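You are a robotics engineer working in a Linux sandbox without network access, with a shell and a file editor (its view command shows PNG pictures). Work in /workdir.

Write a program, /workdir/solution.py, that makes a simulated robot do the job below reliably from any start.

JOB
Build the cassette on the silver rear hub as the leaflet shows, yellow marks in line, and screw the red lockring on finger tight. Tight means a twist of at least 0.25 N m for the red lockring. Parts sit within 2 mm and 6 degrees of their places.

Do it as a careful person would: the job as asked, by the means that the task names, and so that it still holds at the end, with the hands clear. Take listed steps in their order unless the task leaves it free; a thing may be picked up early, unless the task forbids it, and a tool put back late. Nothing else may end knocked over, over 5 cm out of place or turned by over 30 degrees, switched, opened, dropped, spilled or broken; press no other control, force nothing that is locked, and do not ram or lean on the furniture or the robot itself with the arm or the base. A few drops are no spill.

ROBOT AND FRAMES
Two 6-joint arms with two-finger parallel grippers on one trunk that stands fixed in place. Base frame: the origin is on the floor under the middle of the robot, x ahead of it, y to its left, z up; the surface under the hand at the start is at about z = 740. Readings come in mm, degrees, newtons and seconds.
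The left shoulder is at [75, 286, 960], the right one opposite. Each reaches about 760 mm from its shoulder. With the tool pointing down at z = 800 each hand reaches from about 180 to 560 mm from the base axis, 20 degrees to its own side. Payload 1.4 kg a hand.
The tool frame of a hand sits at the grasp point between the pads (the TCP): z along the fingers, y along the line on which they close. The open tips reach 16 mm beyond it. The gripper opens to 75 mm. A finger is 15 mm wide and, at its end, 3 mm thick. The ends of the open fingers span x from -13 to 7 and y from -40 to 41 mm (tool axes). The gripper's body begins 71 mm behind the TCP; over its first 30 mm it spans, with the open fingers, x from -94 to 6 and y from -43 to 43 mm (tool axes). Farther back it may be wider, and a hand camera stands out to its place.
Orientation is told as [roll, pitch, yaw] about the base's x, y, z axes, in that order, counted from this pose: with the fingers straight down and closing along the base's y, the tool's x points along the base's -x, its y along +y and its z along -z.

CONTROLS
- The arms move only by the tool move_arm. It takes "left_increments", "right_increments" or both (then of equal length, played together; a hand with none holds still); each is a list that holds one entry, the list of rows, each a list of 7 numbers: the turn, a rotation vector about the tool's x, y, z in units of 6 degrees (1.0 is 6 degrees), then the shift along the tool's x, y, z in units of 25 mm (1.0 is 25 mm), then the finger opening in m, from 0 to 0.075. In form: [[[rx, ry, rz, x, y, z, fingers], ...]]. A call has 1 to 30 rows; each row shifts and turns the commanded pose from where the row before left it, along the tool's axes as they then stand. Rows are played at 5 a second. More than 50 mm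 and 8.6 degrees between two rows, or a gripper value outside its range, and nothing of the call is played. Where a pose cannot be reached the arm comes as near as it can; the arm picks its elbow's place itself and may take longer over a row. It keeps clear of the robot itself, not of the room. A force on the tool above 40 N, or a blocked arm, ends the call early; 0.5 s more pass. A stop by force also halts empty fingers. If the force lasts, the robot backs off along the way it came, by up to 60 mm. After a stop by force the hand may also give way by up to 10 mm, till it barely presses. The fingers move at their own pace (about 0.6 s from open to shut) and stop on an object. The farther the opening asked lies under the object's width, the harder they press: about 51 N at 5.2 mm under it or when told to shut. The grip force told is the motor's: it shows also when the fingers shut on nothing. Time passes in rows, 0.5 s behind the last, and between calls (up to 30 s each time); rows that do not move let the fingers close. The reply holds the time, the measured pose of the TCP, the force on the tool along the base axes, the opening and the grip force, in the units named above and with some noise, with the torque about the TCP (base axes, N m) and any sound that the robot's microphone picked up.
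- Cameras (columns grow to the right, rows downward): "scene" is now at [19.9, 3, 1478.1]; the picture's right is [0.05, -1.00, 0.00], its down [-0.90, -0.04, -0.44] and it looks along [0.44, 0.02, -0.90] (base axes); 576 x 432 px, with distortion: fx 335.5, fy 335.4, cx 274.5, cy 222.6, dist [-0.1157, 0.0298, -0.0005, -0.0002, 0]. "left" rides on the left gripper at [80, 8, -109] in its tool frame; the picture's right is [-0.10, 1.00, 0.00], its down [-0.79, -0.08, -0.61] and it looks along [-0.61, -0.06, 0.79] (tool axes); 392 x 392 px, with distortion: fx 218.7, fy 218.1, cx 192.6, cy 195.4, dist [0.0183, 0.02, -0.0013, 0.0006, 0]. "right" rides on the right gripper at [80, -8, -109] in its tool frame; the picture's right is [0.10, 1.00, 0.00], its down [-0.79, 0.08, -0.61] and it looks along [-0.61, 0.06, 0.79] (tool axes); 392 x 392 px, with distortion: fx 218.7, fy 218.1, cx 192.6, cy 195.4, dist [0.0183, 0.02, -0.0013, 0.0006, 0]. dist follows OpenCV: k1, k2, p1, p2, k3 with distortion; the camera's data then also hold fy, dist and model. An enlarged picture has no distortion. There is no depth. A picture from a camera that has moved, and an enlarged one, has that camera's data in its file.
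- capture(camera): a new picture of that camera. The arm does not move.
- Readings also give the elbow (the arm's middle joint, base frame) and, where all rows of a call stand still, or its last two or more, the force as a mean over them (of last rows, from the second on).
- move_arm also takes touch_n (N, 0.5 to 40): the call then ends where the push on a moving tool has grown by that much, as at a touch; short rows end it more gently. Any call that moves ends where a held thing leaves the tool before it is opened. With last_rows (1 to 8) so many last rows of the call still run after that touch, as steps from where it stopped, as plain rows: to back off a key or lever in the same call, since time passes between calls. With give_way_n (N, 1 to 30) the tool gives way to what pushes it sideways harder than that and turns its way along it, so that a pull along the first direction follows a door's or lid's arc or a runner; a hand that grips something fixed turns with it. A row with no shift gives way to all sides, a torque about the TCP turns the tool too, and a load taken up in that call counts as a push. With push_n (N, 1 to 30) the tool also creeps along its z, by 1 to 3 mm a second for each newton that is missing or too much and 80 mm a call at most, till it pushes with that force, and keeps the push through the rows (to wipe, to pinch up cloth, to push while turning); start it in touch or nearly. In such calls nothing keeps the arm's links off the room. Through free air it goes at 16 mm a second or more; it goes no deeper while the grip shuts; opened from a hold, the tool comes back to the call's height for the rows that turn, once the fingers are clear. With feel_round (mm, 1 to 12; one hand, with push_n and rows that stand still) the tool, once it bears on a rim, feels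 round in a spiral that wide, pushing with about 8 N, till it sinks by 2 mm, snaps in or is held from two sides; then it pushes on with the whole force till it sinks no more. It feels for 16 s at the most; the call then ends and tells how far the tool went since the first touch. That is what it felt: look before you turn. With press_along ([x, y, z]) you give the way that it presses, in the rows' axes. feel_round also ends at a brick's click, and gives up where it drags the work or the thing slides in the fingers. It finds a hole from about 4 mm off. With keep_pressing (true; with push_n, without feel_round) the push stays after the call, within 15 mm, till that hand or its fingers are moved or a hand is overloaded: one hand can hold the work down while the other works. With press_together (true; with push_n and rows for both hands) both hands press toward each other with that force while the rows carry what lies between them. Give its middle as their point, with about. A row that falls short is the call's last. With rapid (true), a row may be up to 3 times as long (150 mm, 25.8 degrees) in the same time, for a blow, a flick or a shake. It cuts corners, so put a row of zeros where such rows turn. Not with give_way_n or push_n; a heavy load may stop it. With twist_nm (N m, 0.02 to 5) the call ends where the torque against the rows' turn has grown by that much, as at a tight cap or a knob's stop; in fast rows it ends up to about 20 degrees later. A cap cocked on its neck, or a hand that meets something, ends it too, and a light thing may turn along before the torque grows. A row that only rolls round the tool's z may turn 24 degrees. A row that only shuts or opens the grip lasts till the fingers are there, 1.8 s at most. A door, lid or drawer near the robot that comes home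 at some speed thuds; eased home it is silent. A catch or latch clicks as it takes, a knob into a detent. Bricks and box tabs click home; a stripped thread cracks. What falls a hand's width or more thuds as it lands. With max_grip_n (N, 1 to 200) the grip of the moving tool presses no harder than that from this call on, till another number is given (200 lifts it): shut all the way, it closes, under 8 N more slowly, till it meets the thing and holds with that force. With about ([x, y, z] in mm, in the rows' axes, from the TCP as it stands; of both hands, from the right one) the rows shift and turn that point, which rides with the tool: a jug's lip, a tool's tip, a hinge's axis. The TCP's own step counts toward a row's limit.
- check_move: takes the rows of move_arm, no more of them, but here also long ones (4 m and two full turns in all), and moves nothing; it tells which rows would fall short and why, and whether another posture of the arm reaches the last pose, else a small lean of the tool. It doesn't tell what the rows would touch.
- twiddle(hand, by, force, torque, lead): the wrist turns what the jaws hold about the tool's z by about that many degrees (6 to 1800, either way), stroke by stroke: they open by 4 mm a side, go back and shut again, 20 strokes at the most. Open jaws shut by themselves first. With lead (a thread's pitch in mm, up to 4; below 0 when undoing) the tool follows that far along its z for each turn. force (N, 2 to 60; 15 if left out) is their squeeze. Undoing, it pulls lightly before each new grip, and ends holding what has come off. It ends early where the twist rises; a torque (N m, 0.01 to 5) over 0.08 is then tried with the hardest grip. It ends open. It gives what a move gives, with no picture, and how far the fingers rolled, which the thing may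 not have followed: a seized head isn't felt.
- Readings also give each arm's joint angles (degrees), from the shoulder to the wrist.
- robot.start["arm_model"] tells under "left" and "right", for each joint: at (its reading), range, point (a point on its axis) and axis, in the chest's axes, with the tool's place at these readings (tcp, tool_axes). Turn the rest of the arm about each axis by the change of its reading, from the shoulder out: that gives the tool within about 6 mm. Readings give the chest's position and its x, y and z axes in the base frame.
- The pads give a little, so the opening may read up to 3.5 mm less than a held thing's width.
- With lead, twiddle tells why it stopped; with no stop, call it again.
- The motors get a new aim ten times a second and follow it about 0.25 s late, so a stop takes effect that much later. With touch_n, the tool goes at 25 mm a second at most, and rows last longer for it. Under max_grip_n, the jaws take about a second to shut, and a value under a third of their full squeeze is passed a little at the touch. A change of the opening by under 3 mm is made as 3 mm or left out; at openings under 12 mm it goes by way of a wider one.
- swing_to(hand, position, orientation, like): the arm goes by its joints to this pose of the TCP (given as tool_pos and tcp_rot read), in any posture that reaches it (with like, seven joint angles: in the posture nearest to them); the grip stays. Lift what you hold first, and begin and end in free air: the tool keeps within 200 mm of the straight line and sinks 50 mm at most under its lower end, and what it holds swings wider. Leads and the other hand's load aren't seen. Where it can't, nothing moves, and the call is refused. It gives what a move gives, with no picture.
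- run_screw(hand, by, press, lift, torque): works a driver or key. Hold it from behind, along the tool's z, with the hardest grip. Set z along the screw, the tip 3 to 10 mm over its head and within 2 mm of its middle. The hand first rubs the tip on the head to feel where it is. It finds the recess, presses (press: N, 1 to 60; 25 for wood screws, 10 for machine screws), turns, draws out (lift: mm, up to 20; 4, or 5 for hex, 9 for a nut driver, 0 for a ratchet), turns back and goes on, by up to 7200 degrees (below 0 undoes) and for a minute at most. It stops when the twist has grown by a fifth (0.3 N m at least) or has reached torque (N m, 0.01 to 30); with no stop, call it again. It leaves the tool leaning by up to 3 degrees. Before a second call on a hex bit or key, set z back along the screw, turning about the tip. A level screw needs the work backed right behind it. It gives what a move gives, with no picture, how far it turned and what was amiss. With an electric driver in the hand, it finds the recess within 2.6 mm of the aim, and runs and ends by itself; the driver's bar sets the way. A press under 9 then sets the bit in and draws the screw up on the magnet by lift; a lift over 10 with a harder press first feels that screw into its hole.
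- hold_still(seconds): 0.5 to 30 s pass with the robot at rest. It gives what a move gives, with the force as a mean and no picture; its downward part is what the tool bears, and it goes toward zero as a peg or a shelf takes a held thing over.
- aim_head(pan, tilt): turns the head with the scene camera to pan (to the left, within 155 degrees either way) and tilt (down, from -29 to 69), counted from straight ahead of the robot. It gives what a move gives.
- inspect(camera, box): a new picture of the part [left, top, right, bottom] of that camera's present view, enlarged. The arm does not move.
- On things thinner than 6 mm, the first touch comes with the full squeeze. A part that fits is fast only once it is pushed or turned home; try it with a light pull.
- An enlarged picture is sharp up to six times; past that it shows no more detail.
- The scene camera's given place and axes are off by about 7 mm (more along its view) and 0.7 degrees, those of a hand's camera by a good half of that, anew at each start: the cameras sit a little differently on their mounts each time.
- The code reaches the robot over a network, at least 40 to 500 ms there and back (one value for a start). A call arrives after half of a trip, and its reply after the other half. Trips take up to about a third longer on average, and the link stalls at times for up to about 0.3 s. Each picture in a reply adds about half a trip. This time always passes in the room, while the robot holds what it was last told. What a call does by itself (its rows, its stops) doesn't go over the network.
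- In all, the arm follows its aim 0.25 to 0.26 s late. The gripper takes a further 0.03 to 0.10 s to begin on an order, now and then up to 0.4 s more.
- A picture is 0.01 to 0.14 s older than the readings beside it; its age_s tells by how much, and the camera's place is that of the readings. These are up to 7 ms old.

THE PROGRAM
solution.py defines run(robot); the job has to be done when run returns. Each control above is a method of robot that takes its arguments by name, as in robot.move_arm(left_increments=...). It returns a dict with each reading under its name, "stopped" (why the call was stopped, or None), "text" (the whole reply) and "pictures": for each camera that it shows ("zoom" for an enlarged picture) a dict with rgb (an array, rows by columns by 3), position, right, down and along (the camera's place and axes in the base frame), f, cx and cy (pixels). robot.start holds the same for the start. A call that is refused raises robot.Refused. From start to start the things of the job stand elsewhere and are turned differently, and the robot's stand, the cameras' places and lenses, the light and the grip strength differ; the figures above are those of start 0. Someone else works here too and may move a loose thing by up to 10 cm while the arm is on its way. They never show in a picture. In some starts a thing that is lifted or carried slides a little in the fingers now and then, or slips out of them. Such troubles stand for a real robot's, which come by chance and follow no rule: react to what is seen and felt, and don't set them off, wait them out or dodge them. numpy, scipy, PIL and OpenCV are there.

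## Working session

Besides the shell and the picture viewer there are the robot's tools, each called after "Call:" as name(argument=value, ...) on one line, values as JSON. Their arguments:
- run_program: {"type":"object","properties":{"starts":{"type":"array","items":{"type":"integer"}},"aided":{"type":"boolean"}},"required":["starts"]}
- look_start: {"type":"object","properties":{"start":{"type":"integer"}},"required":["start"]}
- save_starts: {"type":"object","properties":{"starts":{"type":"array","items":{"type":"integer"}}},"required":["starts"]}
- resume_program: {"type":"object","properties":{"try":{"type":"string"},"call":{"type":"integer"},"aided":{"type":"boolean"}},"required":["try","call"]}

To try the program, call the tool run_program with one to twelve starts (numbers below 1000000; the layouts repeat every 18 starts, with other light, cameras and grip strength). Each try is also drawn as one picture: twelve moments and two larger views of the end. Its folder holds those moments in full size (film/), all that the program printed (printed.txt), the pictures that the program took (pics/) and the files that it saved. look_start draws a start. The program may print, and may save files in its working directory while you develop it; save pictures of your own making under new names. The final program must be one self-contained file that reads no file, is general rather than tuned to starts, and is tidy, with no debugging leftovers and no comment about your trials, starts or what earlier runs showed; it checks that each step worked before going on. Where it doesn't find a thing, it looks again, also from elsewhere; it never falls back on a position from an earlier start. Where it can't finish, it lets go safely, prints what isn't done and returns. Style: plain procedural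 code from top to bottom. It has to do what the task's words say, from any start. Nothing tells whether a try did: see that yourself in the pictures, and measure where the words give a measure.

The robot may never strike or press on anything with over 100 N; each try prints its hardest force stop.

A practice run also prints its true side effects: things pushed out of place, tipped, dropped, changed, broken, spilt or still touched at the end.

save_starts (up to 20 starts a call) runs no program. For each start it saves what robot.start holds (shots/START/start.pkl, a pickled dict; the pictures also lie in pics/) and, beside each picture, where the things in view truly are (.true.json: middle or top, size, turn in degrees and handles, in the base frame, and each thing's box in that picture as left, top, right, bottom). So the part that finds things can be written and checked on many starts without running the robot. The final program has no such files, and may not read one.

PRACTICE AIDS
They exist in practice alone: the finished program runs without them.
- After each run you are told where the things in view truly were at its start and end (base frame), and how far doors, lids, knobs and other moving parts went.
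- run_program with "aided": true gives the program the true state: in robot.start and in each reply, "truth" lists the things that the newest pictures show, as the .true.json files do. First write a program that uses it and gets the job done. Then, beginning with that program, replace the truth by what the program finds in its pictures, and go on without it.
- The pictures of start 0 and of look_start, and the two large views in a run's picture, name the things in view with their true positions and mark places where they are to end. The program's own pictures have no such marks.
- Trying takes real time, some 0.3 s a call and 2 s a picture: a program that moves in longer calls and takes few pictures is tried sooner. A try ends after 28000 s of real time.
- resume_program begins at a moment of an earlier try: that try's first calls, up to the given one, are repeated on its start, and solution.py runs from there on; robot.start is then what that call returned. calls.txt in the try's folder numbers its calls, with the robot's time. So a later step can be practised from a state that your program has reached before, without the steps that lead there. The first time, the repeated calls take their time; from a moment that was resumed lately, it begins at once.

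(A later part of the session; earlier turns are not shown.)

View /workdir/pics/a.png

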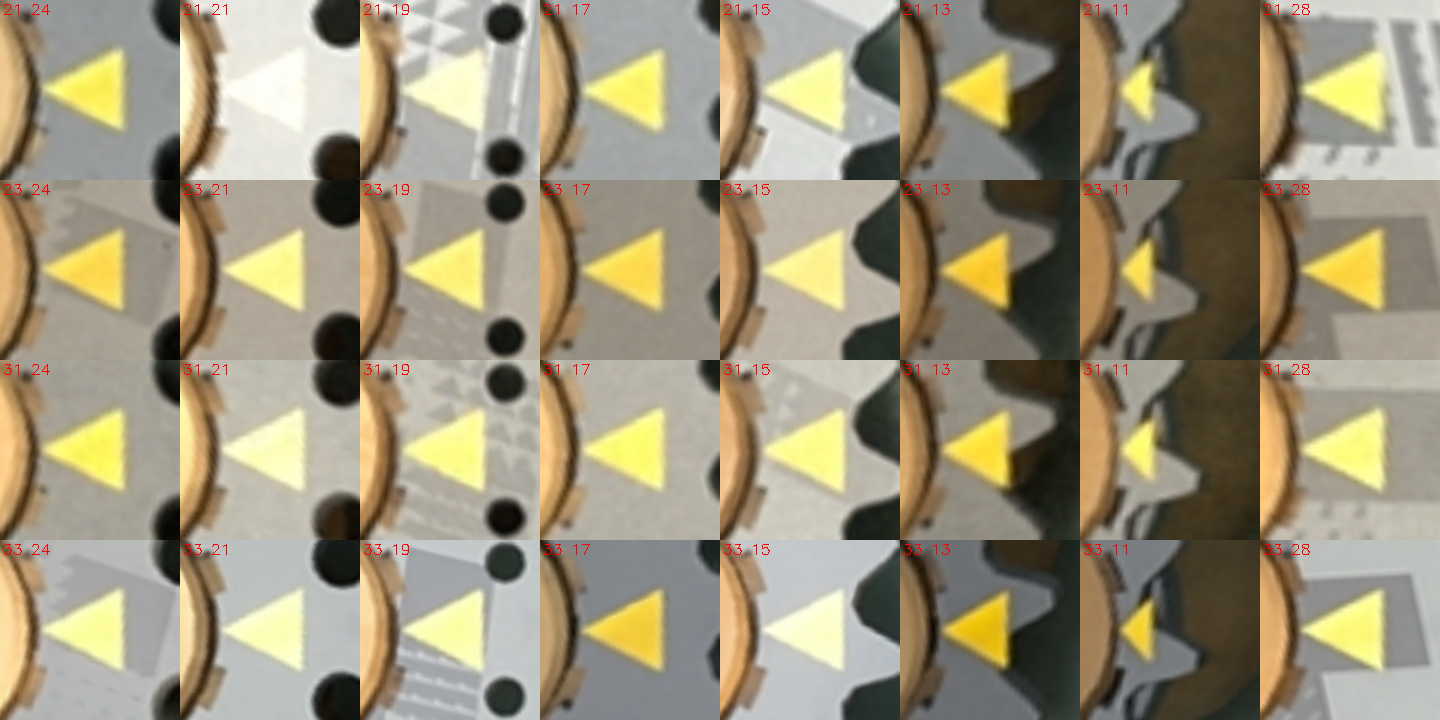

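```bash
cd /workdir; wc -l dev/src/*; cat dev/src/10_geom* dev/src/20_vision* dev/src/30_shapes*
```

```text
  103 dev/src/10_geom.py
  186 dev/src/20_vision.py
  204 dev/src/30_shapes.py
  209 dev/src/40_arms.py
  210 dev/src/50_looking.py
  102 dev/src/60_travel.py
  158 dev/src/70_grasps.py
   77 dev/src/80_picking.py
  189 dev/src/85_placing.py
  109 dev/src/88_lockring.py
  108 dev/src/90_job.py
 1655 total
from functools import cache
from itertools import product
from types import SimpleNamespace

import cv2
import numpy as np
from scipy.signal import fftconvolve
from scipy.spatial.transform import Rotation

# ---------------------------------------------------------------- geometry
# Lengths are in mm and angles in degrees. A pose is a pair (position, axes).

UP = np.array([0.0, 0.0, 1.0])
HAND_DOWN = np.diag([-1.0, 1.0, -1.0])
SIDE = {"left": 1, "right": -1}
OTHER = {"left": "right", "right": "left"}


class Trouble(Exception):
    """A step that could not be completed."""


def turn(vector):
    return Rotation.from_rotvec(np.asarray(vector, float), degrees=True).as_matrix()


def turn_vector(axes):
    return Rotation.from_matrix(axes).as_rotvec(degrees=True)


def about(axis, angle):
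    c, s = np.cos(np.radians(angle)), np.sin(np.radians(angle))
    i, j = {"x": (1, 2), "y": (2, 0), "z": (0, 1)}[axis]
    axes = np.eye(3)
    axes[i, i], axes[i, j], axes[j, i], axes[j, j] = c, -s, s, c
    return axes


def norm(vector):
    return float(np.linalg.norm(vector))


def unit(vector):
    return vector / np.linalg.norm(vector, axis=-1, keepdims=True)


def wrap(angle):
    return (angle + 180) % 360 - 180


def bearing(vector):
    return float(np.degrees(np.arctan2(vector[1], vector[0])))


def polar(radius, angle, z=0.0):
    angle = np.radians(angle)
    return np.stack(np.broadcast_arrays(radius * np.cos(angle), radius * np.sin(angle), z), -1).astype(float)


def compose(a, b):
    return a[0] + a[1] @ b[0], a[1] @ b[1]


def inverse(a):
    return -a[1].T @ a[0], a[1].T


def relative(a, b):
    """Pose b in the frame of pose a."""
    return compose(inverse(a), b)


def difference(a, b):
    """The shift and the turn that lead from pose b to pose a."""
    return np.r_[a[0] - b[0], turn_vector(a[1] @ b[1].T)]


def shifted(pose, shift):
    return pose[0] + shift, pose[1]


def turned(pose, rotation, centre):
    return centre + rotation @ (pose[0] - centre), rotation @ pose[1]


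def between(a, b, share):
    return a[0] + (b[0] - a[0]) * share, turn(turn_vector(b[1] @ a[1].T) * share) @ a[1]


def levelling(axes):
    """The least rotation that stands the z of these axes upright."""
    axis = np.cross(axes[:, 2], UP)
    return turn(axis / max(norm(axis), 1e-9) * tilt_of(axes))


def tilt_of(axes):
    return float(np.degrees(np.arccos(np.clip(axes[2, 2], -1, 1))))


def heading(axes):
    return bearing((levelling(axes) @ axes)[:, 0])


# ---------------------------------------------------------------- fitting outlines to pictures
# A view is a picture with its camera's pose (columns: right, down, along).
# An outline is a function of the eye's place in a thing's own frame. It gives rows of
# edge point (3), edge direction (3), weight (1) for the edges that can be seen from there.


def camera_pose(picture):
    axes = np.column_stack([picture["right"], picture["down"], picture["along"]])
    return np.array(picture["position"], float), Rotation.from_matrix(axes).as_matrix()


def make_view(picture, pose):
    return {"pose": pose, "f": np.array([picture["f"], picture.get("fy", picture["f"])]),
            "centre": np.array([picture["cx"], picture["cy"]]), "dist": picture.get("dist"),
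            "image": np.asarray(picture["rgb"], np.float32), "hidden": None}


def project(view, points):
    local = (points - view["pose"][0]) @ view["pose"][1]
    flat = local[..., :2] / np.maximum(local[..., 2:], 1.0)
    if view["dist"] is not None:
        r2 = np.minimum((flat ** 2).sum(-1, keepdims=True), 2.0)
        flat = flat * (1 + view["dist"][0] * r2 + view["dist"][1] * r2 ** 2)
    return flat * view["f"] + view["centre"]


def in_picture(view, pixels, margin):
    size = np.array(view["image"].shape[1::-1]) - 1
    return ((pixels >= margin) & (pixels <= size - margin)).all(-1)


def sample(image, pixels):
    pixels = pixels.astype(np.float32)
    return cv2.remap(image, pixels[..., 0], pixels[..., 1], cv2.INTER_LINEAR, borderMode=cv2.BORDER_REPLICATE)


def colours(view, pose, points):
    """The colours seen at points that are given in the frame of pose."""
    pixels = project(view, points @ pose[1].T + pose[0])
    return sample(view["image"], pixels.reshape(-1, pixels.shape[-2], 2)).reshape(*points.shape[:-1], 3)


def projected_edges(view, outline, pose):
    """World points, pixels, image normals and weights of the outline's edges within the picture."""
    edges = outline((view["pose"][0] - pose[0]) @ pose[1])
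    points = edges[:, :3] @ pose[1].T + pose[0]
    pixels = project(view, points)
    along = project(view, points + 0.01 * edges[:, 3:6] @ pose[1].T) - pixels
    normals = unit(along[:, ::-1] * [1, -1] + 1e-12)
    keep = in_picture(view, pixels, 3) & (edges[:, 6] > 0)
    if view["hidden"]:
        keep &= ~view["hidden"](points)
    return points[keep], pixels[keep], normals[keep], edges[keep, 6]


def nearest_edges(view, pixels, normals, reach):
    """Distance along each normal to the clearest edge nearby, and how sure that edge is (0 to 1)."""
    steps = np.arange(-reach - 2.5, reach + 2.6, 0.5)
    line = pixels[:, None] + steps[:, None] * normals[:, None]
    side = normals[:, None, ::-1] * [1, -1]
    profile = sum(sample(view["image"], line + k * side) for k in (-1, 0, 1)) / 3
    kernel = np.arange(-4, 5) * np.exp(-0.5 * (np.arange(-4, 5) / 1.6) ** 2)
    slope = cv2.filter2D(profile, -1, (kernel / (kernel @ np.arange(-2, 2.1, 0.5)))[None])
    slope = np.linalg.norm(slope, axis=2) / np.sqrt(1.0 + profile.mean(2) / 40)
    left, middle, right = slope[:, 3:-5], slope[:, 4:-4], slope[:, 5:-3]
    peaks = np.where((middle >= left) & (middle > right), middle, 0)
    best = (np.sqrt(peaks) * np.exp(-0.5 * (steps[4:-4] / reach) ** 2)).argmax(1)
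    rows = np.arange(len(best))
    a, b, c = left[rows, best], middle[rows, best], right[rows, best]
    offset = steps[4:-4][best] + 0.25 * np.clip((a - c) / np.minimum(a - 2 * b + c, -1e-6), -2, 2)
    return offset, np.clip((peaks[rows, best] - 1.2) / 3.0, 0, 1)


def refine(views, outline, pose, slack, reaches=(6, 4, 2.5, 1.5), anchor=None):
    """Fit a pose to the edges in the views. Slack is how far it may lie from anchor, along
    and about the anchor's axes. Gives the pose and the share of the outline that was matched."""
    anchor = anchor or pose
    frame = np.kron(np.eye(2), anchor[1].T)
    stiffness = frame.T @ np.diag(1.0 / np.asarray(slack, float) ** 2) @ frame
    share = 0.0
    for reach in reaches:
        blocks = []
        for view in views:
            points, pixels, normals, weights = projected_edges(view, outline, pose)
            if len(points) < 8:
                continue
            offsets, sure = nearest_edges(view, pixels, normals, reach)
            pull = np.column_stack([((project(view, points + step) - pixels) * normals).sum(1) * 100
                                    for step in np.eye(3) * 0.01])
            blocks.append(np.column_stack([pull, np.radians(np.cross(points - pose[0], pull)), offsets, sure, weights]))
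        if not blocks:
            return pose, 0.0
        blocks = np.vstack(blocks)
        slopes, offsets, sure, weights = blocks[:, :6], blocks[:, 6], blocks[:, 7], blocks[:, 8]
        away = difference(pose, anchor)
        step = np.zeros(6)
        for spread in np.geomspace(reach, max(reach / 5, 0.35), 6):
            trust = sure * weights / (1 + ((offsets - slopes @ step) / spread) ** 2) ** 1.5
            weighted = slopes.T * trust / (1 + spread) ** 2
            step = np.linalg.solve(weighted @ slopes + stiffness, weighted @ offsets - stiffness @ away)
        pose = pose[0] + step[:3], turn(step[3:]) @ pose[1]
        share = float((weights * sure * (np.abs(offsets - slopes @ step) < 0.8)).sum() / weights.sum())
    return pose, share


def edge_maps(view):
    """Half-size maps of edge strength for twelve edge directions."""
    if "edge maps" not in view:
        image = cv2.GaussianBlur(view["image"], (0, 0), 1.0)
        scale = 8 * np.sqrt(1.0 + image.mean(2, keepdims=True) / 40)
        dx, dy = cv2.Sobel(image, -1, 1, 0) / scale, cv2.Sobel(image, -1, 0, 1) / scale
        xx, xy, yy = (dx * dx).sum(2), (dx * dy).sum(2), (dy * dy).sum(2)
        total = xx + yy + 1e-6
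        maps = []
        for c, s, _ in polar(1, np.arange(0, 180, 15)):
            part = (c * c * xx + 2 * c * s * xy + s * s * yy) / total
            strength = (part ** 4 * total / (total + 6.0)).astype(np.float32)
            maps.append(cv2.GaussianBlur(strength, (0, 0), 1.2)[::2, ::2])
        view["edge maps"] = np.array(maps)
    return view["edge maps"]


def direction_bins(normals):
    return np.round(np.arctan2(normals[:, 1], normals[:, 0]) / np.radians(15)).astype(int) % 12


def search(view, outline, guesses, span, keep=4):
    """Slide each guessed pose across the line of sight by up to span; give the best few."""
    eye = view["pose"][0]
    depth = (guesses[0][0] - eye) @ view["pose"][1][:, 2]
    reach = int(span * view["f"][0] / depth / 2) + 1
    maps = np.pad(edge_maps(view), ((0, 0), (reach, reach), (reach, reach)))
    found = []
    for pose in guesses:
        _, pixels, normals, weights = projected_edges(view, outline, pose)
        if len(pixels) < 8:
            continue
        picks = np.linspace(0, len(pixels) - 1, min(len(pixels), 200)).astype(int)
        bins, cells = direction_bins(normals), np.round(pixels / 2).astype(int)
        score = sum(weights[i] * maps[bins[i], cells[i, 1]:cells[i, 1] + 2 * reach + 1,
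                                      cells[i, 0]:cells[i, 0] + 2 * reach + 1] for i in picks)
        row, column = np.unravel_index(score.argmax(), score.shape)
        sight = (pose[0] - eye) @ view["pose"][1]
        moved = sight + np.r_[2 * (np.array([column, row]) - reach) * sight[2] / view["f"], 0]
        swing = turn(view["pose"][1] @ np.degrees(np.cross(unit(sight), unit(moved))))
        found.append((score.max() / weights[picks].sum(), (eye + view["pose"][1] @ moved, swing @ pose[1])))
    return [pose for _, pose in sorted(found, key=lambda item: -item[0])[:keep]]


def triangulate(views, outline, pose, eye, span):
    """Slide the pose along the line of sight from eye to where all the views agree best."""
    shifts = np.arange(-span, span + 0.1, 0.3)[:, None] * unit(pose[0] - eye)
    score = np.zeros(len(shifts))
    for view in views:
        points, _, normals, weights = projected_edges(view, outline, pose)
        maps = edge_maps(view)
        cells = np.round(project(view, points + shifts[:, None]) / 2).astype(int).clip(0, np.array(maps.shape[:0:-1]) - 1)
        score += maps[direction_bins(normals), cells[..., 1], cells[..., 0]] @ weights
    return shifted(pose, shifts[score.argmax()])


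def guesses_round(view, pose, depth, tilt, spin):
    """Poses spread along the line of sight, tipped toward the eye, and spun about their z."""
    sight = unit(pose[0] - view["pose"][0])
    across = unit(np.cross(sight, pose[1][:, 2]))

    def spread(span, step):
        count = int(np.ceil(span / step - 0.5))
        return np.arange(-count, count + 1) * step

    distance = norm(pose[0] - view["pose"][0])
    return [(pose[0] + d * sight, turn(t * across) @ turn(r * sight) @ pose[1] @ about("z", s))
            for d in spread(depth, 0.03 * distance) for t in spread(tilt, 2.5)
            for r in spread(tilt, 4.0) for s in spread(spin, 3.5)]


def locate(views, outline, pose, slack, span, depth=0.0, tilt=0.0, spin=0.0):
    """Search for the outline near pose in each view, then fit it to all of them."""
    starts = [pose]
    for view in views:
        found = search(view, outline, guesses_round(view, pose, depth, tilt, spin), span)
        starts += [triangulate(views, outline, start, view["pose"][0], 1.5 * span) if views[1:] else start for start in found]
    fits = [refine(views, outline, start, slack, (6, 4, 4, 2.5, 1.5), pose) for start in starts]
    return max(fits, key=lambda fit: fit[1])


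# ---------------------------------------------------------------- the shapes of the things
# A part's frame lies in the middle of its top face, with z up and x toward its yellow mark.
# The hub's frame lies in the middle of the freehub's top rim, with x toward its yellow stripe.

SPROCKETS = (28, 24, 21, 19, 17, 15, 13, 11)
LIGHTENING_HOLES = {28: (38.25, 3.8), 24: (34.25, 3.9), 21: (31.2, 3.25), 19: (29.18, 2.1)}
LEAFLET_ORDER = [28] + [kind for teeth in SPROCKETS[1:-1] for kind in ("spacer", teeth)] + [11, "lockring"]
FREEHUB_LENGTH = 33.35
AXLE_HEIGHT = 8.2
RIBS = [(22.5, 7.3)] + [(middle, 9.8) for middle in range(60, 301, 40)] + [(337.5, 7.3)]


def name_of(kind):
    return f"{kind}-tooth sprocket" if kind in SPROCKETS else kind


def pitch_radius(teeth):
    return 6.35 / np.sin(np.pi / teeth)


def radius_of(kind):
    return {"spacer": 21.5, "lockring": 20.0}.get(kind) or pitch_radius(kind) + 2


def height_of(kind):
    return {"spacer": 2.85, "lockring": 10.0, 11: 4.8}.get(kind, 1.8)


def rim_height_of(kind):
    return {"spacer": 3.0, "lockring": 4.5}.get(kind, 1.8)


def stack_top(stack):
    """The height in the hub's frame that these parts reach on it."""
    return sum(height_of(kind) for kind in stack) - FREEHUB_LENGTH


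def stack_levels(stack):
    return [(kind, stack_top(stack[:count + 1])) for count, kind in enumerate(stack)]


def segment(a, b, count, weight=1.0):
    a, b = np.asarray(a, float), np.asarray(b, float)
    points = a + (b - a) * (np.arange(count)[:, None] + 0.5) / count
    return np.column_stack([points, np.tile(unit(b - a), (count, 1)), np.full(count, weight)])


def arc(radius, z, count, weight=1.0, middle=0.0, half=180.0, centre=(0, 0, 0)):
    angles = middle + half * ((np.arange(count) + 0.5) * 2 / count - 1)
    return np.column_stack([polar(radius, angles, z) + centre, polar(1, angles + 90), np.full(count, weight)])


def behind_cylinder(points, eye, radius, top, bottom):
    """Which points are hidden from the eye by an upright cylinder round the z axis."""
    sight = eye - points
    rise = np.where(np.abs(sight[:, 2]) < 1e-6, 1e-6, sight[:, 2])
    ends = np.sort([(bottom - points[:, 2]) / rise, (top - points[:, 2]) / rise], axis=0).clip(0, 1)
    closest = -(points[:, :2] * sight[:, :2]).sum(1) / ((sight[:, :2] ** 2).sum(1) + 1e-9)
    nearest = points[:, :2] + sight[:, :2] * closest.clip(ends[0], ends[1])[:, None]
    return (ends[1] - ends[0] > 1e-3) & (np.linalg.norm(nearest, axis=1) < radius)


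def without(edges, hidden):
    return np.column_stack([edges[:, :6], edges[:, 6] * ~hidden])


@cache
def sprocket_outline(teeth):
    pitch, backward = 360 / teeth, [1, 1, 1, -1, -1, -1, 1]
    angles = 90 + pitch * (0.5 + np.arange(teeth)[:, None] + [-0.305, -0.075, 0.075, 0.305, 0.5])
    corners = polar(pitch_radius(teeth) - 2.8 / teeth + np.array([-2.43, 3.02, 3.02, -2.43, -3.63]), angles)
    if teeth == 11:
        corners[:, [0, 3]] += 0.25 * (corners[:, [1, 2]] - corners[:, [0, 3]])
    rim = [segment(tooth[a], tooth[a + 1], count) for tooth in corners for a, count in ((0, 3), (1, 1), (2, 3))]
    if teeth > 11:
        rim += [segment(tooth[3], tooth[4], 1) for tooth in corners]
        rim += [segment(tooth[4], after[0], 1) for tooth, after in zip(corners, np.roll(corners, -1, 0))]
    count = sum(len(rows) for rows in rim)
    if teeth in LIGHTENING_HOLES:
        circle, radius = LIGHTENING_HOLES[teeth]
        rim += [arc(radius, 0, 8, centre=polar(circle, angle)) * backward for angle in range(15, 360, 30)]
    bore = [arc(16.2, 0, 2, 1.0, angle, 7) for angle in range(0, 360, 40)]
    bore += [arc(17.66, 0, 2, 1.0, angle, 7) for angle, _ in RIBS]
    rim = np.vstack(rim + [np.vstack(bore) * backward])
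    outward = np.cross(rim[:, 3:6], UP)

    def outline(eye):
        facing = ((eye - rim[:, :3]) * outward).sum(1) > 0
        under = rim[:count][facing[:count]] - [0, 0, 1.8, 0, 0, 0, 0.4]
        return np.vstack([np.column_stack([rim[:, :6], np.where(facing, 0.5, 1.0)]), under])

    return outline


def ring_outline(outer, inner, thickness, depth):
    def outline(eye):
        near = bearing(eye)
        side = 1.0 if norm(eye[:2]) > 0.45 * eye[2] else 0.0
        return np.vstack([arc(outer, 0, 36, 1.0, near + 180, 90), arc(outer, 0, 36, 0.5, near, 90),
                          arc(outer, -thickness, 30, side, near, 75), arc(inner, 0, 30, 1.0, near, 90),
                          arc(inner, 0, 30, 0.5, near + 180, 90), arc(inner, -depth, 16, 0.5 * side, near + 180, 45)])

    return outline


def part_outline(kind):
    if kind == "spacer":
        return ring_outline(21.45, 17.6, 2.1, 2.2)
    if kind == "lockring":
        return ring_outline(19.68, 11.58, 4.4, 5.2)
    return sprocket_outline(kind)


def on_hub_outline(kind, height):
    """A part's outline without what the hub hides when the part's top face is at this height on it."""
    part = part_outline(kind)

    def outline(eye):
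        edges = part(eye)
        hidden = behind_cylinder(edges[:, :3], eye, 18.2, -height, -height - FREEHUB_LENGTH)
        return without(edges, hidden | behind_cylinder(edges[:, :3], eye, 5.5, AXLE_HEIGHT - height, -height - 20))

    return outline


def hub_outline(stack):
    """The hub with these parts on it."""
    top = np.vstack([arc(4.06, 8.18, 20), arc(7.52, 2.26, 24), arc(14.58, 0, 40, 0.7), arc(15.47, 0, 40)]
                    + [arc(17.3, -0.9, 3, 1.0, middle, 0.8 * half) for middle, half in RIBS])
    stripe = np.vstack([segment(polar(15.47, a, 0), polar(15.47, a, -15.15), 6) for a in (-13.2, 13.2)]
                       + [arc(15.47, -15.15, 5, 1.0, 0, 11)])
    flange = np.vstack([arc(29, -38, 60), arc(20.47, -33.6, 40)]
                       + [arc(1.1, -38, 5, 0.7, centre=polar(24.93, a)) for a in np.arange(16) * 22.5])
    sprockets = [(kind, level) for kind, level in stack_levels(stack) if kind in SPROCKETS]
    solids = [(4.9, 7.5, 0), (15.3, -0.2, -FREEHUB_LENGTH), (20.0, -33.8, -38)]
    solids += [(radius_of(kind) - 4, level - 0.4, level - 1.4) for kind, level in sprockets]
    solids += [(21.0, level - 0.2, level - 2.6) for kind, level in stack_levels(stack)[-2:] if kind == "spacer"]
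    solids += [(20.0, level + 1, level - 10) for kind, level in stack_levels(stack) if kind == "lockring"]

    def outline(eye):
        edges = [top, arc(4.85, 7.44, 10, 0.5, bearing(eye) + 180, 70)] + [stripe] * (abs(bearing(eye)) < 40)
        edges = [] if "lockring" in stack else edges
        lower = [] if stack else [flange]
        for kind, level in sprockets:
            rows = sprocket_outline(kind)(eye - level * UP) + [0, 0, level, 0, 0, 0, 0]
            near = rows[:, :2] @ unit(eye[:2]) > -5
            rows[:, 6] *= np.where(near, 0.7, 0.3)
            lower.append(rows if kind == sprockets[-1][0] else rows[near & (np.hypot(*rows[:, :2].T) > radius_of(kind) - 7)][::2])
        lower = np.vstack(lower)
        edges = np.vstack(edges + [lower[~behind_cylinder(lower[:, :3], eye, 17.5, 0, -FREEHUB_LENGTH)]])
        for solid in solids:
            edges = edges[~behind_cylinder(edges[:, :3], eye, *solid)]
        return edges

    return outline


def hidden_by_hand(tool, width, eye):
    """A test for the points that the fingers or the gripper's body hide from the eye."""
    eye = (eye - tool[0]) @ tool[1]

    def hidden(points):
        points = (points - tool[0]) @ tool[1]

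        def crossing(axis, level):
            share = (level - points[:, axis]) / (eye[axis] - points[:, axis] + 1e-9)
            return (points + (eye - points) * np.where((share > -0.01) & (share < 1), share, 1e6)[:, None]).T

        x, y, _ = crossing(2, -62)
        found = (x > -94) & (x < 10) & (np.abs(y) < 46)
        for side, (beyond, tip) in product((1, -1), ((0, 17), (3, 17), (8, -12), (15, -28))):
            x, _, z = crossing(1, side * (width / 2 + beyond))
            found |= (z < tip) & (z > -65) & (x < 8) & (x > 0.9 * (z - 16) - 6)
        return found

    return hidden


def hidden_by_part(kind, pose, eye):
    """A test for the points that a part hides from the eye."""
    eye = (eye - pose[0]) @ pose[1]

    def hidden(points):
        points = (points - pose[0]) @ pose[1]
        found = np.zeros(len(points), bool)
        for level in (0.5, -height_of(kind)):
            share = (level - points[:, 2]) / (eye[2] - points[:, 2])
            radius = np.linalg.norm((points + (eye - points) * share[:, None])[:, :2], axis=1)
            found |= (share > 0) & (radius < radius_of(kind) + 1) & (radius > (11 if kind == "lockring" else 16))
        return found

    return hidden


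def finger_outline(eye):
    """The edges of the open fingers that the hand's own camera sees, in the tool's frame."""
    edges = []
    for side in (1, -1):
        ends = [((7, 40.33, 14.5), (7, 45.04, -12), 12, 1), ((7, 45.04, -12), (7, 52.3, -28), 12, 1),
                ((4.5, 37.5, 15.7), (-3.4, 37.5, 15.7), 6, 1), ((-4.4, 37.5, 15.7), (-23, 37.5, -6), 14, 1),
                ((7, 38.9, 15.6), (7, 39.3, 15.6), 2, 3)]
        edges += [segment(np.multiply(a, (1, side, 1)), np.multiply(b, (1, side, 1)), count, weight)
                  for a, b, count, weight in ends]
    return np.vstack(edges)
```

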